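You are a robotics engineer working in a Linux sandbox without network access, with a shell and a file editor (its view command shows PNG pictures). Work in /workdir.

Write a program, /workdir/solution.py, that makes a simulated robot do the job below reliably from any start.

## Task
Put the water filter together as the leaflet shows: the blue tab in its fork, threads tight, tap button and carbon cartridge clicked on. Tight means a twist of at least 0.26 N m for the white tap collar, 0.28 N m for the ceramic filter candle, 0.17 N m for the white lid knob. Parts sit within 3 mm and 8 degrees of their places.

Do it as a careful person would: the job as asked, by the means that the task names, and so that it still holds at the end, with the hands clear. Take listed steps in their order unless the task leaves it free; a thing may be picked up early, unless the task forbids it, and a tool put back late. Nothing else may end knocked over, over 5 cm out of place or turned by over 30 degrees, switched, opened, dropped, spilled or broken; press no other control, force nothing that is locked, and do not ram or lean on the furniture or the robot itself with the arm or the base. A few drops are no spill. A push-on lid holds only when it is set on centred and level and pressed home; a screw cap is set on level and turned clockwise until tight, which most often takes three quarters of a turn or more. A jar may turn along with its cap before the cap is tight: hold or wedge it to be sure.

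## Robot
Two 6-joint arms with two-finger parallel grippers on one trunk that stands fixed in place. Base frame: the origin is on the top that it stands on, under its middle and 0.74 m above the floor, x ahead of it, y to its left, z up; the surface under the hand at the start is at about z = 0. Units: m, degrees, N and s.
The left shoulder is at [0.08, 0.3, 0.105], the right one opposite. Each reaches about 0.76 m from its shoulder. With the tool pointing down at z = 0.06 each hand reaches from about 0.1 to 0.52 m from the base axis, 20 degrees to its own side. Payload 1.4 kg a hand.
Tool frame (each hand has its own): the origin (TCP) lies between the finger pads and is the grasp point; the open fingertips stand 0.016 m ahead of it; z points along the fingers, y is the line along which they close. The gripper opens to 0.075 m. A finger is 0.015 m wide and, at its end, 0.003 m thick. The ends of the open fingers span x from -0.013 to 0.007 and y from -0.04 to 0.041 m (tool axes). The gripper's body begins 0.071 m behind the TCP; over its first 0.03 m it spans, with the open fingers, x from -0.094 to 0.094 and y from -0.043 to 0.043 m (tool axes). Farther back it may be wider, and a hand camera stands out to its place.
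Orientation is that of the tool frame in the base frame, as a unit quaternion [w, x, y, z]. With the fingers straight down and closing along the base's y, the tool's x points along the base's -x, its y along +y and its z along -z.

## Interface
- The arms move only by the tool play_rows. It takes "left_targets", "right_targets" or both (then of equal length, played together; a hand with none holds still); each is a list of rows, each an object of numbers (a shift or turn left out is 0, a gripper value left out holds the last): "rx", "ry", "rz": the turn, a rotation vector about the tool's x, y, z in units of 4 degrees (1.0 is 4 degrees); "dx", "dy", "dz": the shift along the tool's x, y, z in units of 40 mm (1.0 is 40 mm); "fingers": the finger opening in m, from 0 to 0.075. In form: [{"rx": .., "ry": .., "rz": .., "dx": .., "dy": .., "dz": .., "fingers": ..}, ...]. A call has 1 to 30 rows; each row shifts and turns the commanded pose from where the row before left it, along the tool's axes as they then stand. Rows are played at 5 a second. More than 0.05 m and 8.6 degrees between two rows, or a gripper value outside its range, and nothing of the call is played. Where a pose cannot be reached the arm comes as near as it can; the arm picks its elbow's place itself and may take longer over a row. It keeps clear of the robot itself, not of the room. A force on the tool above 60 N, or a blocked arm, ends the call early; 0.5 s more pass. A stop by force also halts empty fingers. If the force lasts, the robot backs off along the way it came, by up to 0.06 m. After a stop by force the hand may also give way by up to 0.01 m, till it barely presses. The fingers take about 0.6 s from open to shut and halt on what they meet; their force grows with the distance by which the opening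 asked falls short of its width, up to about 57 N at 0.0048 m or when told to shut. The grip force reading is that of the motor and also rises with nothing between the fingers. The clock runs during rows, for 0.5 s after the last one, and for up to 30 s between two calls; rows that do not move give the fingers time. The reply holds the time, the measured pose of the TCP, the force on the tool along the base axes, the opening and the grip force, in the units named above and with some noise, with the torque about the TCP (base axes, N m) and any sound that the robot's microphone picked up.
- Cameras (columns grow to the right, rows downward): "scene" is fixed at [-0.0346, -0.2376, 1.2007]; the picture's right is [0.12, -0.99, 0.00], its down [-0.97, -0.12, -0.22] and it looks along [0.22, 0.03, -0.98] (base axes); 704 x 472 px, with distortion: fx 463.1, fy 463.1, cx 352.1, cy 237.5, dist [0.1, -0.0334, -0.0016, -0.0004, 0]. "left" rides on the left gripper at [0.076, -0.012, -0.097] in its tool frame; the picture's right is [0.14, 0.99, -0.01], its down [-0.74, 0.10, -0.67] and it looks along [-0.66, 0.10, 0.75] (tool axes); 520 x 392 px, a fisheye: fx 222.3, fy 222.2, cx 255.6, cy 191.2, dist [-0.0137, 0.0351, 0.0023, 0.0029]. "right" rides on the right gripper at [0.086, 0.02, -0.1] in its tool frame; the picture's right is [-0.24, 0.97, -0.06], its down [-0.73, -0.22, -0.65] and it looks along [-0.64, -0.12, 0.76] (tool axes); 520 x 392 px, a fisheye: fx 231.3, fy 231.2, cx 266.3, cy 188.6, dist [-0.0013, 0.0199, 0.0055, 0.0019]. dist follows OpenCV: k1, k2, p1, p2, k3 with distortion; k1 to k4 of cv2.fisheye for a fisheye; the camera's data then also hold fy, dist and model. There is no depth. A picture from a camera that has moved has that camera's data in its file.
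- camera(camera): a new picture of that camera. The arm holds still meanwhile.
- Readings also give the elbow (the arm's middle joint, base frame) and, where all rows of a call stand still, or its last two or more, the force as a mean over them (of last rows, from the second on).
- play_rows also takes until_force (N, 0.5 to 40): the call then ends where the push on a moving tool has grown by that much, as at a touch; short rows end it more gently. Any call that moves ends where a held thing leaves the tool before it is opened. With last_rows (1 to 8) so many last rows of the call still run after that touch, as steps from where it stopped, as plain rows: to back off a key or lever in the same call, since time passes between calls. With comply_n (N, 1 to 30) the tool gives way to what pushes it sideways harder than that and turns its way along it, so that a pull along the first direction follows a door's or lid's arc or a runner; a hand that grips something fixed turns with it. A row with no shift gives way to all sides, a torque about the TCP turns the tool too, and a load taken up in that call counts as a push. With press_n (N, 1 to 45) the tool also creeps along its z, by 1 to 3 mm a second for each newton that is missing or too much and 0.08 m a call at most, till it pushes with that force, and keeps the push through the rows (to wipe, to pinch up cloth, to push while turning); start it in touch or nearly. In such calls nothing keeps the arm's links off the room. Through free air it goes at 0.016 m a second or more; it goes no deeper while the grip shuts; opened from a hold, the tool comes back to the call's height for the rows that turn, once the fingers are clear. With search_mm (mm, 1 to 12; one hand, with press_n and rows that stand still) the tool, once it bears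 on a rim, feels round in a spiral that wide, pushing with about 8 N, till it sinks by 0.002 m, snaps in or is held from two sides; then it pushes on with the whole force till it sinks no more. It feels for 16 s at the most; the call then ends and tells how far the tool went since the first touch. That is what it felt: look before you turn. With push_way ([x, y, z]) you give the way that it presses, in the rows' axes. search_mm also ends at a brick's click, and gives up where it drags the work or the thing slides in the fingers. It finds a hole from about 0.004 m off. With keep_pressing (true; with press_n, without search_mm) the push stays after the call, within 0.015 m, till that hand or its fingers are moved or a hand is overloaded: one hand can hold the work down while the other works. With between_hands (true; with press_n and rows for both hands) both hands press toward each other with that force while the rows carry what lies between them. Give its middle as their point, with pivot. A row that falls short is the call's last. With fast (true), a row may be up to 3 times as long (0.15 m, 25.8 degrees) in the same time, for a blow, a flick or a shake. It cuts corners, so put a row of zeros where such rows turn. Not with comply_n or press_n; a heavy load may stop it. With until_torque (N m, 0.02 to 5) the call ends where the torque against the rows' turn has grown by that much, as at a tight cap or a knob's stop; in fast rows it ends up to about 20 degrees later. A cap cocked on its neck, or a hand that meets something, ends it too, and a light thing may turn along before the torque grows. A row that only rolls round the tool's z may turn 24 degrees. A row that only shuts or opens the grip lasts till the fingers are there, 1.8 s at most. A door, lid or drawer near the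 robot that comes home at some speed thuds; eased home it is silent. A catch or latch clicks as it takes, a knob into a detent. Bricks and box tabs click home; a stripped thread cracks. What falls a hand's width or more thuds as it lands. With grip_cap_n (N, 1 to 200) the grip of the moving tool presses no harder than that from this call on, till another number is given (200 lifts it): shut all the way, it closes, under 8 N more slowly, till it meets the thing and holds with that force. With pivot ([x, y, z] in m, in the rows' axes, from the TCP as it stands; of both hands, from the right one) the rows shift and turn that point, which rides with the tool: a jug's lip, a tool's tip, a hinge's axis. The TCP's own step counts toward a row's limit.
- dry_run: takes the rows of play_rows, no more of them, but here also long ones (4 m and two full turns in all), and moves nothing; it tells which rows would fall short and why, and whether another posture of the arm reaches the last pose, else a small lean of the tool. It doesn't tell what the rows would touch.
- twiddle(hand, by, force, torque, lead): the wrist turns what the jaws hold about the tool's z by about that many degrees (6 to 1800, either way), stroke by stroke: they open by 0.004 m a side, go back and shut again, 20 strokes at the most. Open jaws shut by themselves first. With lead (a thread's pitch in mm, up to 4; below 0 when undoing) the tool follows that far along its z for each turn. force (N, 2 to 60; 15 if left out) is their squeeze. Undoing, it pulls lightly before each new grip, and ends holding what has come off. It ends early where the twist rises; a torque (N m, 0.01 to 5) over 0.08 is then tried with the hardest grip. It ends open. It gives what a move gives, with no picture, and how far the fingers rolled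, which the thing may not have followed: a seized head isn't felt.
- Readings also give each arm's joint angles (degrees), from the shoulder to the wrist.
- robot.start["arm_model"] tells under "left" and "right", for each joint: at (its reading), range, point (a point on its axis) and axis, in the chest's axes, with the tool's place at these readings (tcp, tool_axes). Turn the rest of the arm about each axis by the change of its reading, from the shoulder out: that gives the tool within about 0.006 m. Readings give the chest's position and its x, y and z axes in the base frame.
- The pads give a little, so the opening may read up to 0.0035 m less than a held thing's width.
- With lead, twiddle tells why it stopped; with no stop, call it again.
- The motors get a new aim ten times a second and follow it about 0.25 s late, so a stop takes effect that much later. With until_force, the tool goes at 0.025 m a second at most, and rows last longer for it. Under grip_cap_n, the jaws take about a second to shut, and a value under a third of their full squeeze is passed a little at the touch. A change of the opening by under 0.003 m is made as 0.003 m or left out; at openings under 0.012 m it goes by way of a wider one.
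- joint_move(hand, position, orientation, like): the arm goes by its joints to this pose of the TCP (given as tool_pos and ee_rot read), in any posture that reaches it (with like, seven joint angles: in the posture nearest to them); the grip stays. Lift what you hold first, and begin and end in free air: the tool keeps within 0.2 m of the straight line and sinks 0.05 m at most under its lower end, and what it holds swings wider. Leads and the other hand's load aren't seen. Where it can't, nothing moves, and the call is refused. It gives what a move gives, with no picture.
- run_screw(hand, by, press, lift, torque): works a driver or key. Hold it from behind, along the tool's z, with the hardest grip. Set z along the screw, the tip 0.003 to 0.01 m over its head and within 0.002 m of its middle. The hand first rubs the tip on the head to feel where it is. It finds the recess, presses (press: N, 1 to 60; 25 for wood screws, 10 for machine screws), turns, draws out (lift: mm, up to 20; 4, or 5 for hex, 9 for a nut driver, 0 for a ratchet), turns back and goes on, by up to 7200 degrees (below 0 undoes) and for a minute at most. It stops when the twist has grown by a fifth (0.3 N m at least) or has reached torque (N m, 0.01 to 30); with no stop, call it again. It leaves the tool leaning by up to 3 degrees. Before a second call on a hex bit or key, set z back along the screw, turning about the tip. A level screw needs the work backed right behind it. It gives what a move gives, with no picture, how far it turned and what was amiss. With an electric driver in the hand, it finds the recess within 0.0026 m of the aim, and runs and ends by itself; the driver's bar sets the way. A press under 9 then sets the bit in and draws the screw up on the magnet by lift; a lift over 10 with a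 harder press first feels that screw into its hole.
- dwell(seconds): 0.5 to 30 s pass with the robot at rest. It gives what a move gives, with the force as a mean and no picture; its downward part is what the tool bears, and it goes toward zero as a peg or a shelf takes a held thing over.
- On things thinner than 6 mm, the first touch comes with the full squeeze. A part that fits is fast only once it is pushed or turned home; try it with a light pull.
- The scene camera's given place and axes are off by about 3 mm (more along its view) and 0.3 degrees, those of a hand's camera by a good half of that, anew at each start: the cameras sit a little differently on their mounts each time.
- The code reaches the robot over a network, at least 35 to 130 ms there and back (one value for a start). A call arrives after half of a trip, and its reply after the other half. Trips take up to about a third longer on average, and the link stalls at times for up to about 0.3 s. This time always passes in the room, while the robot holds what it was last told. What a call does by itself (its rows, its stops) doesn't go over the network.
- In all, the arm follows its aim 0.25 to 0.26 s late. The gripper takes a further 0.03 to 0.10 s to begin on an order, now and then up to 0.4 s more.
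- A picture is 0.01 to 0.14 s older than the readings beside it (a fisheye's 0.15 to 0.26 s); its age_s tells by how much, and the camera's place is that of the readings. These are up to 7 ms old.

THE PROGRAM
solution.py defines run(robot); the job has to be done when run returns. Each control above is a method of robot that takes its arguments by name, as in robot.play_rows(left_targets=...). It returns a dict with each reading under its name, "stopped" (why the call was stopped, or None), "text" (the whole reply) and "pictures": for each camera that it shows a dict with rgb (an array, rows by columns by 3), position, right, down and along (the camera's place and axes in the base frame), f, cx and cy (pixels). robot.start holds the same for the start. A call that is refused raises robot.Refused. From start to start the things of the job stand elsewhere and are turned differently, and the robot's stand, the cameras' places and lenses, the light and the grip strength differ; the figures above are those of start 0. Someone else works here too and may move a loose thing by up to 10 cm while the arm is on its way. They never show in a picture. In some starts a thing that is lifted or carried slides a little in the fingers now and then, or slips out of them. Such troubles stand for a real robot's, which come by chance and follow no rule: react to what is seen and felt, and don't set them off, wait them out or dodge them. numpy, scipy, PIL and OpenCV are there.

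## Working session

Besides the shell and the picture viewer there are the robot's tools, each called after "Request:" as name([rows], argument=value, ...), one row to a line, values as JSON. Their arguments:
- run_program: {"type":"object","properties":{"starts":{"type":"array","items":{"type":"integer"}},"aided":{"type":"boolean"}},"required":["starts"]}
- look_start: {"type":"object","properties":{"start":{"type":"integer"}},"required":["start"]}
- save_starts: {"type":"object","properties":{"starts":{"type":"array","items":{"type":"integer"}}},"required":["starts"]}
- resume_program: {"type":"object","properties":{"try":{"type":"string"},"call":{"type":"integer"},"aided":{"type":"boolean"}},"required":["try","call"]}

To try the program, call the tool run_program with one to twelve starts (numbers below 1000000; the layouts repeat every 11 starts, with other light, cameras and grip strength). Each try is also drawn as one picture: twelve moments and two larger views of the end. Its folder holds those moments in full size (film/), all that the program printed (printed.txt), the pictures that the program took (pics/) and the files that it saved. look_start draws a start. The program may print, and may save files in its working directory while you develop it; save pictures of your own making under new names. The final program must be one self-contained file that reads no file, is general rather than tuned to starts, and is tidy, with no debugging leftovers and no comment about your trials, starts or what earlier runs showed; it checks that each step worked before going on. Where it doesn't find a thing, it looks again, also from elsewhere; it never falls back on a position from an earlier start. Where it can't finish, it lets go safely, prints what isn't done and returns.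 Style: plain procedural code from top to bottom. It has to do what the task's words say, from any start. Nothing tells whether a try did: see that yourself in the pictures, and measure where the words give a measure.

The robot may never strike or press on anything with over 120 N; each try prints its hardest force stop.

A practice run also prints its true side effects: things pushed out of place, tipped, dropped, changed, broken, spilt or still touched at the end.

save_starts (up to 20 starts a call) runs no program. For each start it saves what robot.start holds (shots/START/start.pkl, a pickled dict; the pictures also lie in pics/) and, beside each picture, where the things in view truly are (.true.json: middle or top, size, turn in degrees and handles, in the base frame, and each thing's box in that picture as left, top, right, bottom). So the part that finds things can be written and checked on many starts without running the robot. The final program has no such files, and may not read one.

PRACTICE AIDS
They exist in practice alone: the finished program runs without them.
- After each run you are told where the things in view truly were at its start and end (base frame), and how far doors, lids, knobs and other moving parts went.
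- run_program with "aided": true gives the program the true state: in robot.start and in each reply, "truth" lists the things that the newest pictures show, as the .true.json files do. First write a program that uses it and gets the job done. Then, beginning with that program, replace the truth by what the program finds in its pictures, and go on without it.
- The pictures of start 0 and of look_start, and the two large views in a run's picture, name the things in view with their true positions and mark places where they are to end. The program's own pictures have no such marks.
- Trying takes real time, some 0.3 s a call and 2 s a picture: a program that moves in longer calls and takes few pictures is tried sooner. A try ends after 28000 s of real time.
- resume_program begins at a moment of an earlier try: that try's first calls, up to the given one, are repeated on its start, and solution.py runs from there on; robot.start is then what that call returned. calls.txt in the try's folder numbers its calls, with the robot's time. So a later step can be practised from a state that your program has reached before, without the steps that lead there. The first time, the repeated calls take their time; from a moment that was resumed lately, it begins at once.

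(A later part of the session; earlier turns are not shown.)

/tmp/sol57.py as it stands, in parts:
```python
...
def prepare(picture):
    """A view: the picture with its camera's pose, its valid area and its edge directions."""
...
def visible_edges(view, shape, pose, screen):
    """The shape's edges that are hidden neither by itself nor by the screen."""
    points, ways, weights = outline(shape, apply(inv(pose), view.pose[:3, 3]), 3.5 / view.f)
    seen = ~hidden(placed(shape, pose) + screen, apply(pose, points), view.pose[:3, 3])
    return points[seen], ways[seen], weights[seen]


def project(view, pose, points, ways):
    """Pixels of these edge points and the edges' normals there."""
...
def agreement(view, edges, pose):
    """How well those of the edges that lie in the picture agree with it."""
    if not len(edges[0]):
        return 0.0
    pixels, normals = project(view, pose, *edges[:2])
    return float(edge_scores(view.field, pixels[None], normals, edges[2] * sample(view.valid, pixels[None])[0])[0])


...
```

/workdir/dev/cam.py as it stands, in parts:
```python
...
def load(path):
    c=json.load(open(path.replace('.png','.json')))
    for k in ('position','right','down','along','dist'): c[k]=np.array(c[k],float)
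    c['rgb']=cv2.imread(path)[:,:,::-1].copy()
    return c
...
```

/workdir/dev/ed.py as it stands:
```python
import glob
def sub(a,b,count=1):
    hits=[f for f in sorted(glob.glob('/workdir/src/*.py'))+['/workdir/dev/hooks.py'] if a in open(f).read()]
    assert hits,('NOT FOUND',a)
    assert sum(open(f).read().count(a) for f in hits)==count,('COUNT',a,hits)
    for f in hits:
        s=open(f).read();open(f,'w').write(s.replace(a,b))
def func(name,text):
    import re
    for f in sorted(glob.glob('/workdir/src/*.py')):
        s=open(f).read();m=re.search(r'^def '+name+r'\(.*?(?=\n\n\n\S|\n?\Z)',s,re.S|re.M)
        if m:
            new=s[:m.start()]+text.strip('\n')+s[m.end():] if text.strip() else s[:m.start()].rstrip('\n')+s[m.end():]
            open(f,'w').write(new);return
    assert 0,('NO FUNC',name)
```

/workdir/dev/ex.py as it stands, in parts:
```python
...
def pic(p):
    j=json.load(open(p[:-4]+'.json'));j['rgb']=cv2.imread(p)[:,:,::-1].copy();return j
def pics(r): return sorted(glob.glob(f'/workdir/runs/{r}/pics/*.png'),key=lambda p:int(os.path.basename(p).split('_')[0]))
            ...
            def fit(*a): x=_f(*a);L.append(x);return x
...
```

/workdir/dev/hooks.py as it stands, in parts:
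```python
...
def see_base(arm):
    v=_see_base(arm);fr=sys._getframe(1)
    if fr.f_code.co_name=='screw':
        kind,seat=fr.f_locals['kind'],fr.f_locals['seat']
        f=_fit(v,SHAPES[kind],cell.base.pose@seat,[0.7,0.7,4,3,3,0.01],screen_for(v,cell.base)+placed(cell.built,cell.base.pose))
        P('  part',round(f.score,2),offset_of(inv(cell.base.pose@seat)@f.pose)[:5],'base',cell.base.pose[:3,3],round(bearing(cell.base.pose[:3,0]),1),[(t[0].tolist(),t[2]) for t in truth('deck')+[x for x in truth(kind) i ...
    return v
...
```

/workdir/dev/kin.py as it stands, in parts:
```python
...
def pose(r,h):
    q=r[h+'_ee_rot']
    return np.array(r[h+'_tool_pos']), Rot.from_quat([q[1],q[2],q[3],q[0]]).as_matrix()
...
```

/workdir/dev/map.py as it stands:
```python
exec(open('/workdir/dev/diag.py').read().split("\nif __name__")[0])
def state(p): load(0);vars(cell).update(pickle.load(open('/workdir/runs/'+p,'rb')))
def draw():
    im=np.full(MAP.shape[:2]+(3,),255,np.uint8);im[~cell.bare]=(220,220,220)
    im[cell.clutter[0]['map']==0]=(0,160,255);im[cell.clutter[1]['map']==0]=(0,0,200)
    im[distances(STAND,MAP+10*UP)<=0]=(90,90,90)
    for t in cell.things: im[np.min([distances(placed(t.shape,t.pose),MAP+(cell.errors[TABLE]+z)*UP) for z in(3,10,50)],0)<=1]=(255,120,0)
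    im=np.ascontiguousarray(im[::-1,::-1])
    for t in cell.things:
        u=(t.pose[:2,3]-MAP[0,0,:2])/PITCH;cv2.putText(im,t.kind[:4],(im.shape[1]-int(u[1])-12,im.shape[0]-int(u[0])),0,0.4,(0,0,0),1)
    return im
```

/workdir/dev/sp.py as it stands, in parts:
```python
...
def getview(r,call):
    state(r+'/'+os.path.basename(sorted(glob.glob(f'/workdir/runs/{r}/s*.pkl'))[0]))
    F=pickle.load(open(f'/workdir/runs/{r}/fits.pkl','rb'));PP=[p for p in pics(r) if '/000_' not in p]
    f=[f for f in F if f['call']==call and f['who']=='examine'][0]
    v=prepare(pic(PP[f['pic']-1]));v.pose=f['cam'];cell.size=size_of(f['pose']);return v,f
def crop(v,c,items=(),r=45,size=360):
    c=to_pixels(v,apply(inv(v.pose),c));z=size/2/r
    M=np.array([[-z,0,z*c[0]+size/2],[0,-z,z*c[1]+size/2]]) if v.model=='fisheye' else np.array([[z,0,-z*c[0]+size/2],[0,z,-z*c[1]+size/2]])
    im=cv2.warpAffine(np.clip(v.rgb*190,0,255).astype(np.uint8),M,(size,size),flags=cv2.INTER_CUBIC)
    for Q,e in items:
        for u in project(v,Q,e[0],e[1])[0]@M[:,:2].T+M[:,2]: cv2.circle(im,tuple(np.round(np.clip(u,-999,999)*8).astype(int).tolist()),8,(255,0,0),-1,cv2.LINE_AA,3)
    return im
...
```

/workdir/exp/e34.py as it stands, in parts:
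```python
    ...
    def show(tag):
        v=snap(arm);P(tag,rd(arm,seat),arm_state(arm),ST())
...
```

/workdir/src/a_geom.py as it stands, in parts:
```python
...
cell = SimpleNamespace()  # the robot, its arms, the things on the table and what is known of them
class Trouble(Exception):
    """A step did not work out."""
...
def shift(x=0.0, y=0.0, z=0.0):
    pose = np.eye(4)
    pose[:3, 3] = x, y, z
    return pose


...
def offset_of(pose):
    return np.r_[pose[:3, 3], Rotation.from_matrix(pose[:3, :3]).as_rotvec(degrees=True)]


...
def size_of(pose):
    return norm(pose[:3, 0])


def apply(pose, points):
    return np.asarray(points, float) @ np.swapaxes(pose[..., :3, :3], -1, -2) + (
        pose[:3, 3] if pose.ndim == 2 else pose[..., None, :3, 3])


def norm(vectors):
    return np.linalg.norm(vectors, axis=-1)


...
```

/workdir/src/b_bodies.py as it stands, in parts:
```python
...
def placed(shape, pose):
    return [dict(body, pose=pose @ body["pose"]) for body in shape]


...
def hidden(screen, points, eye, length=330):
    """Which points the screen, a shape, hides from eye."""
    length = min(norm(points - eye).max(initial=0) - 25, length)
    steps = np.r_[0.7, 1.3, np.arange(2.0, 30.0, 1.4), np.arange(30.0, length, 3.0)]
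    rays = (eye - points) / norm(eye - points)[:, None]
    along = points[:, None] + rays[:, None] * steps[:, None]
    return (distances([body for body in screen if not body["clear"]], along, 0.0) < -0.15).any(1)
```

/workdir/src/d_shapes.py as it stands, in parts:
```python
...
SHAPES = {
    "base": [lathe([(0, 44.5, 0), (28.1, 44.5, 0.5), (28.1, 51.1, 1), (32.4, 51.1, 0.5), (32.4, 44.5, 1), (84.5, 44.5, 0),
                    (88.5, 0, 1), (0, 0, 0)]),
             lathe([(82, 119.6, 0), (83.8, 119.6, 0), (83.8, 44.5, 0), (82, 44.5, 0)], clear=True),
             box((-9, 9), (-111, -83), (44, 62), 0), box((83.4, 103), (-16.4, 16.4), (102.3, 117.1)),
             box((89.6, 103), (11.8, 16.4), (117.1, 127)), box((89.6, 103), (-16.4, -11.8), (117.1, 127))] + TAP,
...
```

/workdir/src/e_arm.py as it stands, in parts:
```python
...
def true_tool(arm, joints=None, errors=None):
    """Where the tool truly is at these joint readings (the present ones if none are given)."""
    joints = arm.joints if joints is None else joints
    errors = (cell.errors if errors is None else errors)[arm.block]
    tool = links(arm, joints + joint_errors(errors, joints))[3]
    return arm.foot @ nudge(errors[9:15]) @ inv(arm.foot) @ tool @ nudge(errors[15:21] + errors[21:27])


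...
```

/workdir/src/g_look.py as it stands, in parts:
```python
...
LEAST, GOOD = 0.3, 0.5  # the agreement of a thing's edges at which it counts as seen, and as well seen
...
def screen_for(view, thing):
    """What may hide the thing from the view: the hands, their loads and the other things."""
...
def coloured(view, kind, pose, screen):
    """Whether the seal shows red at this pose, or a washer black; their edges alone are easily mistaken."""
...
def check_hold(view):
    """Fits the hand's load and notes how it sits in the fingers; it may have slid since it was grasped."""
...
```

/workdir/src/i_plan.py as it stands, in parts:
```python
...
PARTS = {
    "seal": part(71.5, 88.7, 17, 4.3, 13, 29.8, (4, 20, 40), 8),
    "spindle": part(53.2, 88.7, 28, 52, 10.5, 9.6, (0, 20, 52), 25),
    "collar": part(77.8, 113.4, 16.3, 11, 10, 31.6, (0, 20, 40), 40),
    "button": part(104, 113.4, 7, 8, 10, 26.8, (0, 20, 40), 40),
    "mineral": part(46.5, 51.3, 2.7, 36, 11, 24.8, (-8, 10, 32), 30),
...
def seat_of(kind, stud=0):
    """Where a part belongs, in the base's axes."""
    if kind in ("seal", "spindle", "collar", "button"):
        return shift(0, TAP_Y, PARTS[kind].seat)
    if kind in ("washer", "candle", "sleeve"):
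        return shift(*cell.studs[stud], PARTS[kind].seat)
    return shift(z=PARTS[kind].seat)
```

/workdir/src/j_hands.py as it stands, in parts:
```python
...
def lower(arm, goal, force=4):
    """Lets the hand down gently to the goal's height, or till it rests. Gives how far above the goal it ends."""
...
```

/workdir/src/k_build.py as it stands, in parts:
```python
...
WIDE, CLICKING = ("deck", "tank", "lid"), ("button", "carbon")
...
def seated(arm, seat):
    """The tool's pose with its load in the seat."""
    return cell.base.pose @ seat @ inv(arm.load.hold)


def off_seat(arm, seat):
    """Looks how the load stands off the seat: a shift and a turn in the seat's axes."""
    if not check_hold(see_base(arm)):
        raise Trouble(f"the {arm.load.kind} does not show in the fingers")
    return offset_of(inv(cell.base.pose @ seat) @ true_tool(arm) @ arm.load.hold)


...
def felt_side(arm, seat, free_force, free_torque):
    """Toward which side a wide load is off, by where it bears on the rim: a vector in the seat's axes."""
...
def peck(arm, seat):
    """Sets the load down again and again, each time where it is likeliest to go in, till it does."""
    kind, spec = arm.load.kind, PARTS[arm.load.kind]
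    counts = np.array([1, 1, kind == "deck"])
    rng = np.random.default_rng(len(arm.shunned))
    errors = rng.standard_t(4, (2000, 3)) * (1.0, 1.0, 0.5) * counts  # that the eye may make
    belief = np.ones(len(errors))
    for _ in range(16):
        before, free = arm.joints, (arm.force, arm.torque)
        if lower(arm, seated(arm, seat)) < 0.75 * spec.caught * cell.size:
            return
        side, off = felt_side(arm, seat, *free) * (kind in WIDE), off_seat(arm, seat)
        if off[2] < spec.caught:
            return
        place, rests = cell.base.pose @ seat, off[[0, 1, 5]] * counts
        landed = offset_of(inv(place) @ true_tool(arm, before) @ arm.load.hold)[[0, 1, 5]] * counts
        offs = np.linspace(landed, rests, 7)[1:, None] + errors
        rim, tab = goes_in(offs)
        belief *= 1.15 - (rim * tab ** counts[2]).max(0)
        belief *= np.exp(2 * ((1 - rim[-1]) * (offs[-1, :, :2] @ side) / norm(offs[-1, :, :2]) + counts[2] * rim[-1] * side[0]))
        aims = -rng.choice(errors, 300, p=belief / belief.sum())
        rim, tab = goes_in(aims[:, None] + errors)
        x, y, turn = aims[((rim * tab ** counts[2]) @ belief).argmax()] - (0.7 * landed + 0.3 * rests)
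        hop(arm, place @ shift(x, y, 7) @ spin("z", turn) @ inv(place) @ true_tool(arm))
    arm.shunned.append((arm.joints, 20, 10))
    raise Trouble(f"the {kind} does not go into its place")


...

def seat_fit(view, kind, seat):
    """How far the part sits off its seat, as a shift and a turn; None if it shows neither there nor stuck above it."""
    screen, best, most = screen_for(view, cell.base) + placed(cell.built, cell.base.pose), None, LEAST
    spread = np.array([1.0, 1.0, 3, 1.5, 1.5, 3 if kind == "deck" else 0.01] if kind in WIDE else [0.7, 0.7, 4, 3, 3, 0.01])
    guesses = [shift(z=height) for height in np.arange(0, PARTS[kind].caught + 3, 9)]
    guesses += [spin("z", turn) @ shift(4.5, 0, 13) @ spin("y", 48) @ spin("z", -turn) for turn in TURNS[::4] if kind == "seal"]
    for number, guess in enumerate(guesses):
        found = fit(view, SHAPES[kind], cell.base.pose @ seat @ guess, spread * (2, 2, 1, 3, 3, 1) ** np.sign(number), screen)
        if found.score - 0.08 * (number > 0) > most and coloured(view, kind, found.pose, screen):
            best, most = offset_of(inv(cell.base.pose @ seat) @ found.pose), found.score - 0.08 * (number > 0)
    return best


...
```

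```bash
cd /workdir && sed -n 1,30p dev/ex.py && cat > dev/sf.py <<'EOF'
exec(open('/workdir/dev/ex.py').read().split("if __name__=='__main__':\n  R=")[0])
import sys
def groups(r):
    F=pickle.load(open(f'/workdir/runs/{r}/fits.pkl','rb'));PP=[p for p in pics(r) if '/000_' not in p]
    seen=set()
    for f in F:
        if f['who']=='seat_fit' and f['call'] not in seen:
            seen.add(f['call']);v=prepare(pic(PP[f['pic']-1]));v.pose=f['cam'];yield v,f
def ident(f): return f['shape'][0].get('id',(None,))[0]
def bare_score(view,kind,pose,screen,built):
    """agreement of the built edges that the part hides"""
    I=np.eye(4);e=visible_edges(view,built,I,screen)
    h=hidden(placed(SHAPES[kind],pose),e[0],view.pose[:3,3])
    return agreement(view,[x[h] for x in e],I),h.sum()
def fresh_score(view,kind,pose,screen,built):
    I=np.eye(4);e=visible_edges(view,built,I,screen);p=visible_edges(view,SHAPES[kind],pose,screen+built)
    if not len(p[0]) or not len(e[0]): return 0,0
    a,na=project(view,I,*e[:2]);b,nb=project(view,pose,*p[:2])
    same=((norm(b[:,None]-a)<3.5)&(np.abs(nb@na.T)>0.9)).any(1)
    return agreement(view,[x[~same] for x in p],pose),(~same).sum()
def seatfit(view,kind,at,screen):
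    best,most=None,LEAST
    spread=np.array([1.0, 1.0, 3, 1.5, 1.5, 3 if kind == "deck" else 0.01] if kind in WIDE else [0.7, 0.7, 4, 3, 3, 0.01])
    guesses=[shift(z=height) for height in np.arange(0, PARTS[kind].caught + 3, 9)]
    for number,guess in enumerate(guesses):
        found=fit(view,SHAPES[kind],at@guess,spread*(2,2,1,3,3,1)**np.sign(number),screen)
        if found.score-0.08*(number>0)>most and coloured(view,kind,found.pose,screen): best,most=found,found.score-0.08*(number>0)
    return best
NEXT={'seal':'spindle','spindle':'collar','collar':'button','mineral':'carbon','washer':'candle','candle':'sleeve','lid':'knob','button':'mineral','carbon':'deck','sleeve':'tank','tank':'lid'}
if __name__=='__main__':
  for r in sys.argv[1:]:
    state(r+'/'+os.path.basename(sorted(glob.glob(f'/workdir/runs/{r}/s*.pkl'))[0]))
    for v,f in groups(r):
        kind=ident(f);cell.size=size_of(f['pose'])
        n=[i for i,b in enumerate(f['screen']) if b.get('id')==('base',0)][-1];screen,built=f['screen'][:n],f['screen'][n:]
        tests=[('+',kind,f['pose'],built)]*(kind!='seal')
        if kind in NEXT and kind not in('button','sleeve'):
            k2=NEXT[kind];tests.append(('-',k2,f['pose']@shift(z=PARTS[k2].seat-PARTS[kind].seat),built+placed(SHAPES[kind],f['pose'])))
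        if kind=='button': tests.append(('-','mineral',f['pose']@inv(seat_of('button'))@seat_of('mineral'),built+placed(SHAPES[kind],f['pose'])))
        for tag,k,at,b in tests:
            x=seatfit(v,k,at,screen+b)
            if x is None: print(k,tag,r,f['call'],'None');continue
            off=offset_of(inv(at)@x.pose)
            print(k,tag,r,f['call'],f'{x.score:.2f} v{norm(x.values):.1f} z{off[2]:.1f} l{norm(off[3:5]):.0f}','bare %.2f %d'%bare_score(v,k,x.pose,screen,b),'fresh %.2f %d'%fresh_score(v,k,x.pose,screen,b),flush=True)
EOF
ls runs | grep -E '^06' ; (python3 dev/sf.py 063_start8 063_start3 062_start8 062_start3 061_start8 > /tmp/a1 2>&1 &  python3 dev/sf.py 063_start1 062_start1 061_start1 > /tmp/a2 2>&1; wait); sort /tmp/a1 /tmp/a2 | head -100
```

```text
# examine() on the saved hover pictures: how do the other rests score?
exec(open('/workdir/dev/map.py').read())
import collections
def pic(p):
    j=json.load(open(p[:-4]+'.json'));j['rgb']=cv2.imread(p)[:,:,::-1].copy();return j
def pics(r): return sorted(glob.glob(f'/workdir/runs/{r}/pics/*.png'),key=lambda p:int(os.path.basename(p).split('_')[0]))
if __name__=='__main__':
  R=collections.defaultdict(list)
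  for r in sys.argv[1:]:
    state(r+'/'+os.path.basename(sorted(glob.glob(f'/workdir/runs/{r}/s*.pkl'))[0]));PP=[p for p in pics(r) if '/000_' not in p];done={}
    for f in pickle.load(open(f'/workdir/runs/{r}/fits.pkl','rb')):
        k=f['shape'][0]['id'][0]
        if f['who']=='locate' and k in LEANS and f['found'].pose[2,3]<40 and f['call']>done.get(k,0)+8:
            done[k]=f['call'];v=prepare(pic(PP[f['pic']-1]));v.pose=f['cam'];screen_for=lambda *a:f['screen'];cell.size=size_of(f['pose'])
            L=[];_f=fit
            def fit(*a): x=_f(*a);L.append(x);return x
            t0=time.time();examine(v,new_thing(k,f['pose']),place_of(k,f['found'].pose),5);fit=_f
            ax=f['found'].pose[:3,2]/cell.size;same=[x.score for x in L if x.pose[:3,2]@ax/cell.size>0.9];oth=max((x for x in L if x.pose[:3,2]@ax/cell.size<=0.9),key=lambda x:x.score)
            R[k].append(f"{f['found'].score*100:.0f}/{max(same+[0])*100:.0f}/{oth.score*100:.0f}@{lean(oth.pose):.0f}"+(f"[{r[:3]}{r[9:]}c{f['call']}]" if oth.score>max(same+[0])-0.06 else ''))
  for k,v in R.items(): print(k,' '.join(v))
  print(time.time()-t0)
060_start1
060_start3
060_start6
060_start8
061_start1
061_start3
061_start6
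061_start8
062_start1
062_start3
062_start6
062_start8
063_start1
063_start3
063_start6
063_start8
                                 ~~~~~~~~~~~~~~~~~~~~~~~~~~~~~~~~~~~~~~~~~~~~~~^^^
    state(r+'/'+os.path.basename(sorted(glob.glob(f'/workdir/runs/{r}/s*.pkl'))[0]))
  File "/workdir/dev/sf.py", line 32, in <module>
IndexError: list index out of range
Traceback (most recent call last):
button + 063_start1 424 0.86 v0.7 z0.7 l1 bare -0.11 64 fresh 0.87 55
button + 063_start1 434 0.85 v0.2 z0.1 l0 bare -0.08 61 fresh 0.87 52
button + 063_start3 340 0.87 v0.4 z1.2 l0 bare -0.06 50 fresh 0.90 41
button + 063_start3 350 0.89 v0.2 z-0.3 l0 bare -0.04 50 fresh 0.92 42
button - 063_start1 371 0.63 v5.5 z-18.7 l7 bare 0.59 14 fresh 0.43 12
button - 063_start3 277 0.49 v5.4 z-19.9 l6 bare 0.62 13 fresh 0.10 5
button - 063_start8 331 0.50 v5.2 z-18.9 l6 bare 0.64 13 fresh 0.03 12
carbon + 063_start3 397 0.66 v2.8 z2.7 l8 bare 0.08 138 fresh 0.62 85
carbon + 063_start3 407 0.60 v1.5 z-1.1 l4 bare 0.05 126 fresh 0.63 71
carbon - 063_start3 373 0.68 v6.0 z-21.6 l7 bare 0.64 136 fresh 0.13 12
collar + 063_start1 371 0.72 v0.7 z0.0 l1 bare 0.06 105 fresh 0.76 48
collar + 063_start3 277 0.62 v0.3 z-0.6 l1 bare -0.01 119 fresh 0.62 47
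collar + 063_start8 331 0.70 v0.6 z-0.3 l0 bare -0.04 128 fresh 0.76 44
collar - 063_start1 263 0.31 v3.0 z-7.3 l6 bare 0.50 122 fresh 0.02 33
collar - 063_start3 155 None
collar - 063_start8 210 0.41 v4.4 z0.4 l5 bare 0.27 63 fresh -0.06 37
collar - 063_start8 212 0.56 v3.3 z0.5 l22 bare 0.73 104 fresh 0.22 32
collar - 063_start8 214 0.66 v5.6 z-20.8 l5 bare 0.87 69 fresh -0.11 11
collar - 063_start8 216 0.58 v2.9 z-0.1 l15 bare 0.82 111 fresh -0.04 20
collar - 063_start8 225 0.67 v5.4 z-20.2 l5 bare 0.85 86 fresh 0.13 11
deck - 063_start3 397 None
deck - 063_start3 407 None
mineral + 063_start3 373 0.68 v0.5 z-0.6 l0 bare -0.16 76 fresh 0.65 147
mineral - 063_start1 424 None
mineral - 063_start1 434 0.54 v6.3 z-24.5 l4 bare 0.61 19 fresh 0.06 20
mineral - 063_start3 340 0.31 v6.3 z-24.5 l4 bare 0.62 20 fresh -0.06 21
mineral - 063_start3 350 0.35 v5.1 z-18.5 l6 bare 0.70 54 fresh -0.11 17
spindle + 063_start1 263 0.43 v0.2 z0.7 l0 bare 0.05 20 fresh 0.46 55
spindle + 063_start3 155 0.48 v0.7 z0.5 l2 bare 0.35 18 fresh 0.43 56
spindle + 063_start8 210 None
spindle + 063_start8 212 0.38 v1.0 z-1.5 l3 bare 0.96 15 fresh -0.07 31
spindle + 063_start8 214 0.53 v3.6 z12.8 l29 bare 0.85 24 fresh -0.21 12
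spindle + 063_start8 216 0.69 v2.7 z10.5 l24 bare 0.92 19 fresh -0.14 9
spindle + 063_start8 225 0.42 v1.4 z0.4 l4 bare 0.93 18 fresh -0.04 34
spindle - 063_start1 112 0.32 v5.2 z-17.2 l9 bare 0.65 11 fresh -0.22 10
spindle - 063_start1 114 0.40 v4.1 z11.1 l36 bare 0.39 35 fresh 0.29 36
spindle - 063_start1 115 0.40 v3.7 z9.2 l34 bare 0.38 34 fresh 0.20 37
spindle - 063_start1 117 None
spindle - 063_start1 119 0.41 v3.3 z-9.5 l7 bare 0.83 19 fresh 0.05 30
spindle - 063_start1 179 None
spindle - 063_start1 189 None
spindle - 063_start1 196 0.35 v1.7 z-0.2 l5 bare 0.70 44 fresh -0.31 23
spindle - 063_start1 202 0.42 v1.0 z-1.6 l3 bare 0.73 21 fresh -0.13 25
spindle - 063_start1 214 0.51 v3.8 z11.5 l30 bare 0.83 40 fresh -0.02 24
spindle - 063_start1 37 0.35 v1.0 z-1.3 l3 bare 0.83 18 fresh 0.02 35
spindle - 063_start1 47 None
spindle - 063_start1 54 0.34 v1.7 z0.1 l5 bare 0.87 23 fresh 0.03 35
spindle - 063_start1 60 0.34 v1.7 z0.4 l5 bare 0.74 37 fresh -0.01 35
spindle - 063_start1 69 None
spindle - 063_start1 71 None
spindle - 063_start1 73 0.50 v4.9 z-15.7 l8 bare 0.86 8 fresh -0.42 4
spindle - 063_start1 84 None
spindle - 063_start1 86 0.52 v4.9 z-16.1 l8 bare 0.86 8 fresh -0.50 4
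spindle - 063_start3 111 0.52 v3.6 z13.2 l29 bare 0.89 29 fresh 0.07 23
spindle - 063_start3 75 None
spindle - 063_start3 85 None
spindle - 063_start3 92 0.39 v1.4 z-1.0 l4 bare 0.94 22 fresh -0.04 33
spindle - 063_start3 98 0.56 v4.1 z19.8 l36 bare 0.75 32 fresh 0.06 15
spindle - 063_start8 102 0.58 v3.9 z19.4 l35 bare 0.79 32 fresh -0.09 12
spindle - 063_start8 115 0.67 v4.6 z26.2 l41 bare 0.80 31 fresh 0.37 25
spindle - 063_start8 39 None
spindle - 063_start8 49 None
spindle - 063_start8 52 None
spindle - 063_start8 53 None
spindle - 063_start8 55 None
spindle - 063_start8 57 0.38 v4.0 z-11.6 l8 bare 0.52 19 fresh -0.11 18
spindle - 063_start8 73 0.44 v3.3 z14.8 l29 bare 0.64 29 fresh 0.30 49
spindle - 063_start8 75 None
spindle - 063_start8 77 None
spindle - 063_start8 87 None
spindle - 063_start8 94 0.30 v0.8 z0.6 l2 bare 0.73 21 fresh 0.00 44
```

```bash
cd /workdir && ls -d runs/05*/pics | tr '\n' ' '; (python3 dev/sf.py 057_start0 057_start3 056_start0 056_start2 062_start8 > /tmp/a3 2>&1 &  python3 dev/sf.py 057_start4 057_start2 056_start1 061_start8 > /tmp/a4 2>&1; wait); sort /tmp/a3 /tmp/a4 | grep -v None | awk '{k=$1" "$2; s[k]=s[k]" "$5"/"$10"/"$13"("$7")"} END{for(k in s) print k,s[k]}' | sort | sed 's/0\././g'; sort /tmp/a3 /tmp/a4 | grep None | awk '{print $1,$2}' | uniq -c | tr '\n' ' '
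```

```text
runs/050_start1/pics runs/050_start5/pics runs/050_start6/pics runs/050_start7/pics runs/051_start1/pics runs/052_start6/pics runs/053_start1/pics runs/054_start6/pics runs/055_start6/pics runs/056_start0/pics runs/056_start1/pics runs/056_start2/pics runs/056_start4/pics runs/057_start0/pics runs/057_start2/pics runs/057_start3/pics runs/057_start4/pics runs/058_start3/pics runs/059_start3/pics 
```

```bash
cd /workdir && head -5 /tmp/a3 /tmp/a4; python3 - <<'EOF'
import pickle,collections
from types import SimpleNamespace
F=pickle.load(open('/workdir/runs/057_start0/fits.pkl','rb'))
print(collections.Counter(f['who'] for f in F))
EOF
```

```text
==> /tmp/a3 <==

==> /tmp/a4 <==
Counter({'locate': 258, 'check_hold': 90, 'seat_check': 67})
```

```bash
cd /workdir && sed -i "s/f\['who'\]=='seat_fit'/f['who'] in('seat_fit','seat_check')/" dev/sf.py; (python3 dev/sf.py 057_start0 057_start3 056_start0 056_start2  > /tmp/a3 2>&1 &  python3 dev/sf.py 057_start4 057_start2 056_start1 > /tmp/a4 2>&1; wait); sort /tmp/a3 /tmp/a4 | grep -v None | awk '{k=$1" "$2; s[k]=s[k]" "$5"/"$10"/"$13"("$7")"} END{for(k in s) print k,s[k]}' | sort | sed 's/0\././g'; sort /tmp/a3 /tmp/a4 | grep None | awk '{print $1,$2}' | uniq -c | tr '\n' ' '
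```

```text
button +  .81/.00/.81(z.1) .85/-.08/.85(z-.2) .73/-.01/.76(z.2) .89/-.01/.88(z.0) .90/-.04/.91(z-.0)
button -  .54/.73/.17(z-2.3) .52/.74/.54(z-19.2) .54/.63/.46(z-14.4) .50/.65/.61(z-16.0) .46/.49/-.01(z-8.5) .44/.76/.14(z-19.2) .62/.82/.26(z-19.6)
candle +  .66/-.11/.64(z.1) .70/-.02/.71(z-.0) .70/-.07/.70(z-.1) .61/-.13/.60(z-.6) .59/-.01/.56(z-.1) .62/-.08/.61(z.4) .60/-.01/.54(z.3) .64/-.06/.64(z-1.0) .59/-.03/.59(z-1.7)
candle -  .37/.75/.27(z-19.9) .39/.37/.33(z14.6) .37/.64/.28(z-13.2) .47/.25/.44(z27.0) .35/.62/.29(z-12.7) .31/.70/.22(z-2.1) .43/.48/.45(z24.9)
carbon +  .70/.16/.80(z-.6) .58/.23/.64(z-.8) .57/.13/.60(z-.9) .49/-.06/.48(z.9) .72/.15/.78(z.3) .72/.25/.76(z.0) .70/.12/.75(z.1) .57/.05/.58(z-1.8) .74/.27/.77(z-.3)
carbon -  .58/.74/.26(z-1.3) .65/.83/.14(z-4.5) .58/.73/.15(z-1.4) .58/.71/.21(z-9.8) .82/.80/.00(z-24.2) .66/.74/.32(z-21.3) .66/.84/.22(z-3.1)
collar +  .71/.06/.73(z-.6) .68/.09/.62(z-.2) .74/.12/.74(z-.5) .74/.22/.79(z-.6) .77/.16/.78(z-.1) .56/.05/.55(z-.6) .70/.07/.72(z-.0) .78/.01/.75(z-.6)
collar -  .66/.89/.00(z-2.3) .69/.88/-.04(z-2.3) .58/.75/.10(z-13.4) .66/.88/.03(z-2.2) .67/.89/-.05(z-2.8) .64/.88/-.06(z-19.1)
deck +  .60/.06/.57(z-.3) .60/.11/.57(z-.7) .54/.04/.54(z-.1) .70/.04/.70(z.9)
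deck -  .34/.58/.08(z-9.1)
knob +  .50/-.01/.47(z-.1) .47/.12/.43(z.3) .74/-.03/.72(z.1)
lid +  .83/.02/.83(z-.7) .80/.03/.79(z-.1) .82/.05/.81(z-.4)
lid -  .32/.63/.08(z-6.0) .37/.58/.06(z-5.0)
mineral +  .82/-.10/.83(z-.7) .86/.01/.87(z-.6) .77/-.07/.80(z.3) .83/-.11/.83(z-.6) .86/-.06/.89(z1.6) .75/-.16/.75(z-.3) .86/-.02/.91(z.1)
mineral -  .47/.65/-.11(z-24.6) .40/.68/-.27(z-18.1) .53/.65/-.02(z-25.0)
sleeve +  .81/-.04/.81(z1.5) .77/.14/.78(z2.2) .84/.08/.82(z1.3) .31/-.04/.28(z-13.5) .32/-.02/.29(z-13.1) .45/.62/.43(z77.6) .43/.00/.40(z75.8) .77/-.00/.76(z.4) .76/.15/.77(z1.9) .73/.10/.73(z1.8) .74/.13/.74(z2.5) .81/.02/.81(z1.3) .80/-.14/.80(z1.3) .75/.02/.76(z2.3) .75/.14/.75(z2.0) .84/.05/.83(z1.6) .86/.09/.85(z.9)
sleeve -  .41/.58/.06(z29.5) .31/.64/-.01(z8.5) .41/.53/.38(z49.1) .45/.77/.25(z14.5)
spindle +  .64/.27/.52(z.8) .65/-.06/.51(z.9) .62/.27/.56(z1.0) .63/.23/.52(z.7) .69/.30/.56(z1.5) .68/.26/.58(z.6)
spindle -  .54/.81/.06(z16.7) .57/.80/.16(z2.7) .66/.93/.21(z19.1) .44/.95/-.11(z.7) .44/.94/.22(z13.4) .48/.84/.25(z9.9) .54/.84/-.16(z16.0) .41/.93/-.09(z-1.2) .32/.89/.18(z-4.4)
tank +  .67/.00/.67(z.4) .65/.00/.65(z.8) .59/.00/.60(z.1) .62/.00/.62(z-.9)
washer +  .83/.32/.84(z.2) .91/.75/.93(z-.7) .58/.30/.74(z-1.4) .71/.21/.85(z-1.0) .94/.21/.98(z-.6) .74/.13/.85(z-1.2) .77/.27/.87(z-1.2) .81/.65/.84(z.1) .83/.31/.85(z.4) .81/.12/.82(z.7) .81/.03/.82(z.2) .87/.00/.93(z-1.2) .69/.19/.70(z.7) .76/.03/.87(z-1.0) .86/.00/.93(z-.6) .60/.33/.76(z-1.3) .75/.22/.87(z-1.1) .86/.00/.88(z-1.1) .67/.30/.74(z-1.6) .74/.14/.85(z-1.1) .61/.01/.81(z-1.6) .74/.12/.86(z-1.2) .62/.27/.71(z-1.2) .76/.15/.87(z-1.2) .77/.36/.78(z-.0) .86/.44/.87(z.3) .89/.00/.96(z.4) .76/.03/.76(z.5) .78/.10/.78(z.1) .82/.00/.86(z-1.4) .78/.12/.80(z.5) .76/.10/.90(z-1.5)
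      1 button -      25 candle -       8 deck -       3 knob -       2 lid -       2 mineral -      13 sleeve +       5 sleeve - 
```

```bash
cd /workdir && python3 - <<'EOF'
exec(open('/workdir/dev/ed.py').read())
sub('''def seat_fit(view, kind, seat):
    """How far the part sits off its seat, as a shift and a turn; None if it shows neither there nor stuck above it."""
    screen, best, most = screen_for(view, cell.base) + placed(cell.built, cell.base.pose), None, LEAST
''','''def present(view, kind, found, screen):
    """Whether a fit on the filter is borne out: by its colour, or because the edges that the part would hide don't show."""
    if PARTS[kind].flat:
        return coloured(view, kind, found.pose, screen)
    edges = visible_edges(view, cell.built, cell.base.pose, screen)
    behind = hidden(placed(SHAPES[kind], found.pose), apply(cell.base.pose, edges[0]), view.pose[:3, 3])
    return found.score > agreement(view, [each[behind] for each in edges], cell.base.pose) + 0.08


def seat_fit(view, kind, seat):
    """How far the part sits off its seat, as a shift and a turn; None if it shows neither there nor stuck above it."""
    screen, best, most = screen_for(view, cell.base) + placed(cell.built, cell.base.pose), None, LEAST
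''')
sub('''        if found.score - 0.08 * (number > 0) > most and coloured(view, kind, found.pose, screen):
            best, most = offset_of(inv(cell.base.pose @ seat) @ found.pose), found.score - 0.08 * (number > 0)
''','''        off, merit = offset_of(inv(cell.base.pose @ seat) @ found.pose), found.score - 0.08 * (number > 0)
        if merit > most and off[2] > -6 and present(view, kind, found, screen):
            best, most = off, merit
''')
sub('''def off_seat(arm, seat):
    """Looks how the load stands off the seat: a shift and a turn in the seat's axes."""
    if not check_hold(see_base(arm)):
        raise Trouble(f"the {arm.load.kind} does not show in the fingers")
    return offset_of(inv(cell.base.pose @ seat) @ true_tool(arm) @ arm.load.hold)
''','''def load_offset(arm, seat, joints=None):
    """How the load stands off the seat: a shift and a turn in the seat's axes."""
    return offset_of(inv(cell.base.pose @ seat) @ true_tool(arm, joints) @ arm.load.hold)


def off_seat(arm, seat):
    """Looks how the load stands off the seat."""
    if not check_hold(see_base(arm)):
        raise Trouble(f"the {arm.load.kind} does not show in the fingers")
    return load_offset(arm, seat)
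''')
sub('''        if lower(arm, seated(arm, seat)) < 0.75 * spec.caught * cell.size:
            return
        side, off = felt_side(arm, seat, *free) * (kind in WIDE), off_seat(arm, seat)
        if off[2] < spec.caught:
            return
        place, rests = cell.base.pose @ seat, off[[0, 1, 5]] * counts
        landed = offset_of(inv(place) @ true_tool(arm, before) @ arm.load.hold)[[0, 1, 5]] * counts
''','''        if lower(arm, seated(arm, seat)) < 0.75 * spec.caught * cell.size and norm(load_offset(arm, seat)[:2]) < 5:
            return
        side, off = felt_side(arm, seat, *free) * (kind in WIDE), off_seat(arm, seat)
        if off[2] < spec.caught and norm(off[:2]) > 7:
            raise Trouble(f"the {kind} slid past its place")
        if off[2] < spec.caught:
            return
        place, rests = cell.base.pose @ seat, off[[0, 1, 5]] * counts
        landed = load_offset(arm, seat, before)[[0, 1, 5]] * counts
''')
EOF
sed -n '/^def hidden/,/^def /p' src/b_bodies.py; sed -n '/^def true_tool/,/^def /p' src/e_arm.py; grep -v "bear\|lower\|grip" runs/063_start6/log.txt | cut -c1-190 | sed -n '14,75p'
```

```text
def hidden(screen, points, eye, length=330):
    """Which points the screen, a shape, hides from eye."""
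    length = min(norm(points - eye).max(initial=0) - 25, length)
    steps = np.r_[0.7, 1.3, np.arange(2.0, 30.0, 1.4), np.arange(30.0, length, 3.0)]
    rays = (eye - points) / norm(eye - points)[:, None]
    along = points[:, None] + rays[:, None] * steps[:, None]
    return (distances([body for body in screen if not body["clear"]], along, 0.0) < -0.15).any(1)
def true_tool(arm, joints=None, errors=None):
    """Where the tool truly is at these joint readings (the present ones if none are given)."""
    joints = arm.joints if joints is None else joints
    errors = (cell.errors if errors is None else errors)[arm.block]
    tool = links(arm, joints + joint_errors(errors, joints))[3]
    return arm.foot @ nudge(errors[9:15]) @ inv(arm.foot) @ tool @ nudge(errors[15:21] + errors[21:27])


def joints_for(arm, tool):
[44|108] examine view seal [ 196.  -108.    -0.5] 11 -> fit(0.95 v1.3 l0)
[47|120] look_at [288.   -8.   42.6] -> view
[47|120] examine view seal [288.   -8.   42.6] 11 -> None
[47|120] examine view seal [256.  -20.   -0.5] 11 -> None
[47|120] examine view seal [308.  -44.   42.6] 11 -> None
[47|120] examine view seal [292.   44.   -0.5] 11 -> None
[47|120] examine view seal [296.   32.   42.6] 11 -> None
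[47|120] examine view seal [328.   -8.   42.6] 11 -> None
[47|120] examine view seal [296.  -40.   -0.5] 11 -> None
[47|120] examine view seal [348.  -44.   42.6] 11 -> None
[47|120] examine view seal [344.   32.   42.6] 11 -> None
[49|131] look_at [316.   76.   -0.5] -> view
[49|131] examine view seal [316.   76.   -0.5] 11 -> None
[49|131] examine view seal [320.   64.   42.6] 11 -> None
[49|131] examine view seal [356.   84.   -0.5] 11 -> None
[52|142] look_at [368.   -8.   42.6] -> view
[52|142] examine view seal [368.   -8.   42.6] 11 -> None
[52|142] examine view seal [380.  -68.   42.6] 11 -> None
[52|142] examine view seal [384.   32.   42.6] 11 -> None
[52|142] examine view seal [400.  -32.   42.6] 11 -> None
[52|142] examine view seal [416.    8.   42.6] 11 -> None
[52|142] examine view seal [440.  -24.   42.6] 11 -> None
[54|151] look_at [332.  -72.   -0.5] -> view
[54|151] examine view seal [332.  -72.   -0.5] 11 -> None
[54|151] examine view seal [372.  -80.   -0.5] 11 -> None
[57|161] look_at [400.   88.   -0.5] -> view
[57|161] examine view seal [400.   88.   -0.5] 11 -> None
[57|161] examine view seal [384.   76.   42.6] 11 -> None
[57|161] examine view seal [420.   52.   42.6] 11 -> None
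[57|161] examine view seal [424.   56.   -0.5] 11 -> None
[60|174] look_at [ 420.  -160.    12.2] -> view
[60|174] examine view seal [ 420.  -160.    12.2] 11 -> None
[60|174] examine view seal [ 388. -188.   12.] 11 -> None
[60|174] examine view seal [ 408.  -108.    -0.5] 11 -> None
[60|174] examine view seal [ 428.  -200.    16.3] 11 -> None
[60|174] examine view seal [ 460.  -152.    12.3] 11 -> None
[62|188] look_at [412.  -68.   -0.5] -> view
[62|188] examine view seal [412.  -68.   -0.5] 11 -> None
[62|188] examine view seal [440.  -32.   -0.5] 11 -> None
[62|188] look_at [444.   20.   -0.5] -> None
seal: no free way for the right arm
[69|205] survey (base seal) -> (view) missing ['seal']
[69|205]   truth [('seal', [([199, -125, 4], 12)])]
[73|217] look_at [ 196.  -108.    -0.5] -> view
[73|217] examine view seal [ 196.  -108.    -0.5] 11 -> fit(0.95 v1.2 l0)
[76|229] look_at [288.   -8.   42.6] -> view
[76|229] examine view seal [288.   -8.   42.6] 11 -> None
[76|229] examine view seal [252.  -20.   -0.5] 11 -> None
[76|229] examine view seal [308.  -44.   42.6] 11 -> None
[76|229] examine view seal [292.   44.   -0.5] 11 -> None
[76|229] examine view seal [296.   32.   42.6] 11 -> None
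[76|229] examine view seal [292.  -28.   -0.5] 11 -> None
[76|229] examine view seal [328.   -8.   42.6] 11 -> None
[76|229] examine view seal [348.  -44.   42.6] 11 -> None
[76|229] examine view seal [344.   32.   42.6] 11 -> None
[78|240] look_at [316.   76.   -0.5] -> view
[78|240] examine view seal [316.   76.   -0.5] 11 -> None
[78|240] examine view seal [320.   64.   42.6] 11 -> None
[78|240] examine view seal [356.   84.   -0.5] 11 -> None
[81|251] look_at [320.  -64.   -0.5] -> view
[81|251] examine view seal [320.  -64.   -0.5] 11 -> None
[81|251] examine view seal [380.  -68.   42.6] 11 -> None
```

```bash
cd /workdir && awk -F'[][|]' '$2>=434 && $2<=530 || $0!~/^\[/' runs/063_start1/log.txt | grep -v "bear\|examine.*None" | cut -c1-190 | sed 's/  */ /g' | tail -n +5 | head -70
```

```text
button: dropped for practice
[434|863] seat_check left button [ 0. -124.1 104. ] -> [-0.1 -0. 0.1 0.3 -0.1 0. ]
[434|863] base est [400.6 -77.4 -6.4] -92.1 size 0.996 true [374. -85. 55.] tilt 0 yaw -92.0 [-0.009, 0.12] [(array([276., -74., 104.]), 0, 168.0, [0.095, 0.113])]
[434|863] KEPT s4.pkl
[434|863] === STEP 4 ('mineral', 0)
[434|863] next_carry mineral [400.6 -77.4 39.9] -> (mineral[315. 78. -6.] plan(right w0 t28 30>130 sFalse m32) None)
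[437|875] examine view mineral[316. 82. -6.] [315.6 81.7 -6.4] 5 -> fit(0.78 v0.1 l0)
[440|878] barred right [314. 80.7 40.9] -> False
[440|878] go_above mineral[316. 82. -6.] plan(right w0 t28 30>130 sFalse m32) -> True
[443|883] grip right mineral 0 -> None F[-1.3 -1.9 3.4] T[-0.08, -0.05, 0.03] o24.2 z41.2
[445|888] DROPPED mineral [308.7 -56. 256.2]
mineral: dropped for practice
[451|896] >> heard: thud, thud | heard=thud, thud
[452|902] survey (base mineral) -> (view) missing ['mineral']
[452|902] truth [('mineral', [([479, 25, 18], 90)])]
[455|911] look_at [468. 28. -6.5] -> view
[455|911] examine view mineral [468. 28. -6.5] 11 -> fit(0.44 v1.2 l90)
[458|925] look_at [477.8 26.6 -6.5] -> view
[458|925] examine view mineral [477.8 26.6 -6.5] 5 -> fit(0.46 v1.4 l90)
[458|925] search mineral view -> None [('mineral[480. 11. 21.]', 90)] true [(array([479., 25., 18.]), 90, -4.0, [-0.02, 0.056])]
[458|925] next_carry mineral [400.6 -77.6 39.9] -> (tank[427. 133. -6.] plan(right w0 t54 60>-10 sFalse m34) [ 660. -480. -6.5])
[463|935] barred right [355.8 173.7 106.2] -> False
[463|935] go_above tank[429. 137. -6.] plan(right w0 t54 60>-10 sFalse m34) -> True
[466|940] grip right tank 0 -> None F[-0. -0.4 0.6] T[0.08, 0.04, -0.02] o3.1 z106.0
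[469|942] check_hold view -> fit(0.56 v1.1 l1) slid [-1.7 0. 0.2 -0.2 0.1 -0.6]
[471|949] check_hold view -> fit(0.54 v1.0 l2) slid [-1.7 0.1 0.1 -0.1 0.2 -0.6]
[473|955] lower right [ 670.5 -399.1 100.6] -> 7.0 F[-0.5 2. 3.4] T[-0.07, 0.36, -0.25] o3.1 z107.6
[476|958] set_down right [ 660. -480. -6.5] -10.0 -> None
[476|958] next_carry mineral [400.6 -77.6 39.9] -> (mineral[480. 11. 21.] plan(left w0 t46 0>40 sFalse m27) None)
[479|966] examine view mineral[478. 12. 21.] [479.6 31.3 -6.2] 5 -> fit(0.63 v1.9 l90)
[479|966] go_above mineral[480. 42. 21.] plan(left w0 t46 0>40 sFalse m27) -> False
[479|966] next_carry mineral [400.6 -77.6 39.9] -> (mineral[480. 42. 21.] plan(left w180 t46 0>0 sFalse m21) [253.8 -6.2 21. ])
[481|978] examine view mineral[480. 43. 21.] [478.6 23.5 -6. ] 5 -> fit(0.51 v0.8 l90)
[482|978] barred left [478.2 17.6 26.4] -> False
[482|978] go_above mineral[480. 43. 21.] plan(left w180 t46 0>0 sFalse m21) -> True
mineral: the fingers missed the mineral
[495|1003] survey (base mineral) -> (view) missing ['mineral']
[495|1003] truth [('mineral', [([-10, 564, 222], 170)])]
[497|1007] >> heard: thud, thud, thud | heard=thud, thud, thud
[498|1012] look_at [592. 64. -6.] -> view
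[498|1012] examine view mineral [592. 64. -6.] 11 -> fit(0.33 v1.9 l90)
[500|1016] look_at [607.5 72.7 -6. ] -> view
[500|1016] examine view mineral [607.5 72.7 -6. ] 5 -> fit(0.27 v0.7 l90)
[500|1016] examine view mineral[609. 92. 21.] [600. 104. -6.] 11 -> fit(0.32 v1.5 l90)
[502|1022] look_at [615.8 102.8 -6. ] -> view
[502|1022] examine view mineral[609. 92. 21.] [615.8 102.8 -6. ] 5 -> fit(0.22 v2.8 l90)
[502|1022] examine view mineral[609. 92. 21.] [600. 12. -6.] 11 -> fit(0.52 v4.3 l90)
[505|1036] look_at [625.5 -18.1 -6. ] -> view
[505|1036] examine view mineral[609. 92. 21.] [625.5 -18.1 -6. ] 5 -> fit(0.27 v1.3 l90)
[505|1036] examine view mineral[609. 92. 21.] [552. 60. -6.] 11 -> fit(0.19 v3.3 l90)
[505|1036] examine view mineral[609. 92. 21.] [560. 100. -6.] 11 -> fit(0.14 v3.6 l90)
[505|1036] examine view mineral[609. 92. 21.] [640. 104. -6.] 11 -> fit(0.33 v0.9 l90)
[508|1053] look_at [633.2 101.3 -6. ] -> view
[508|1053] examine view mineral[609. 92. 21.] [633.2 101.3 -6. ] 5 -> fit(0.26 v1.4 l90)
[511|1064] look_at [596. -28. -6.] -> view
[511|1064] examine view mineral[609. 92. 21.] [596. -28. -6.] 11 -> fit(0.27 v2.0 l90)
[511|1064] examine view mineral[609. 92. 21.] [604. -68. -6.] 11 -> fit(0.28 v3.0 l90)
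[514|1076] look_at [496. 244. -6.] -> view
[514|1076] examine view mineral[609. 92. 21.] [496. 244. -6.] 11 -> fit(0.23 v2.3 l90)
[514|1076] examine view mineral[609. 92. 21.] [456. 256. -6.] 11 -> fit(0.23 v0.7 l90)
[514|1076] examine view mineral[609. 92. 21.] [536. 232. -6.] 11 -> fit(0.18 v1.3 l90)
[514|1076] examine view mineral[609. 92. 21.] [476. 172. -6.] 11 -> fit(0.03 v1.1 l90)
[514|1076] examine view mineral[609. 92. 21.] [504. 204. -6.] 11 -> fit(0.11 v4.5 l90)
[516|1094] look_at [476. 8. -6.] -> view
[516|1094] examine view mineral[609. 92. 21.] [476. 8. -6.] 11 -> fit(0.16 v2.5 l90)
[516|1094] examine view mineral[609. 92. 21.] [480. 48. -6.] 11 -> fit(0.11 v4.4 l90)
[516|1094] examine view mineral[609. 92. 21.] [516. 28. -6.] 11 -> fit(0.31 v2.8 l90)
[516|1094] examine view mineral[609. 92. 21.] [436. -4. -6.] 11 -> fit(0.22 v1.7 l90)
[516|1094] examine view mineral[609. 92. 21.] [444. 68. -6.] 11 -> fit(0.06 v2.1 l90)
[516|1094] examine view mineral[609. 92. 21.] [468. -32. -6.] 11 -> fit(0.20 v2.3 l90)
```

```bash
cd /workdir && cat > /tmp/t.py <<'EOF'
exec(open('/workdir/dev/sp.py').read().split("if __name__=='__main__':\n    A=")[0])
r='063_start1';A=[];B=[]
F=pickle.load(open(f'/workdir/runs/{r}/fits.pkl','rb'))
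for c in (455,458,479,481):
    v,f=getview(r,c);fs=[x for x in F if x['call']==c and x['who']=='examine'][:19];x=max(fs,key=lambda x:x['found'].score)['found'];pl=np.array([479,25,20.])
    print(c,[(round(y['found'].score,2)) for y in fs])
    A.append(crop(v,pl,r=90));B.append(crop(v,pl,[(x.pose,visible_edges(v,SHAPES['mineral'],x.pose,f['screen']))],r=90))
cv2.imwrite('/tmp/v.jpg',np.vstack([np.hstack(A),np.hstack(B)])[:,:,::-1])
EOF
python3 /tmp/t.py; sed -n '482,490p' runs/063_start1/calls.txt | cut -c1-200
```

```text
455 [np.float64(0.17), np.float64(0.16), np.float64(0.16), np.float64(0.21), np.float64(0.19), np.float64(0.33), np.float64(0.31), np.float64(0.16), np.float64(0.15), np.float64(0.16), np.float64(0.14), np.float64(0.07), np.float64(0.22), np.float64(0.16), np.float64(0.44), np.float64(0.41), np.float64(0.25), np.float64(0.19), np.float64(0.23)]
458 [np.float64(0.07), np.float64(0.24), np.float64(0.32), np.float64(0.12), np.float64(0.18), np.float64(0.46), np.float64(0.39), np.float64(0.34), np.float64(0.3), np.float64(0.25), np.float64(0.27), np.float64(0.32), np.float64(0.2), np.float64(0.2), np.float64(0.42), np.float64(0.36), np.float64(0.33), np.float64(0.24), np.float64(0.2)]
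479 [np.float64(0.21), np.float64(0.12), np.float64(0.11), np.float64(0.13), np.float64(0.42), np.float64(0.51), np.float64(0.48), np.float64(0.25), np.float64(0.12), np.float64(0.01), np.float64(0.04), np.float64(0.17), np.float64(0.16), np.float64(0.52), np.float64(0.63), np.float64(0.6), np.float64(0.28), np.float64(0.12), np.float64(0.07)]
481 [np.float64(0.2), np.float64(0.14), np.float64(0.07), np.float64(0.06), np.float64(0.25), np.float64(0.35), np.float64(0.36), np.float64(0.15), np.float64(0.11), np.float64(0.13), np.float64(0.12), np.float64(0.08), np.float64(0.15), np.float64(0.42), np.float64(0.51), np.float64(0.49), np.float64(0.14), np.float64(0.0), np.float64(0.06)]
482 980.7 s dry_run
483 983.0 s play_rows
484 984.2 s play_rows
485 985.4 s play_rows
486 986.6 s play_rows
487 987.9 s play_rows
488 989.3 s play_rows
489 990.7 s play_rows
490 991.9 s play_rows
```

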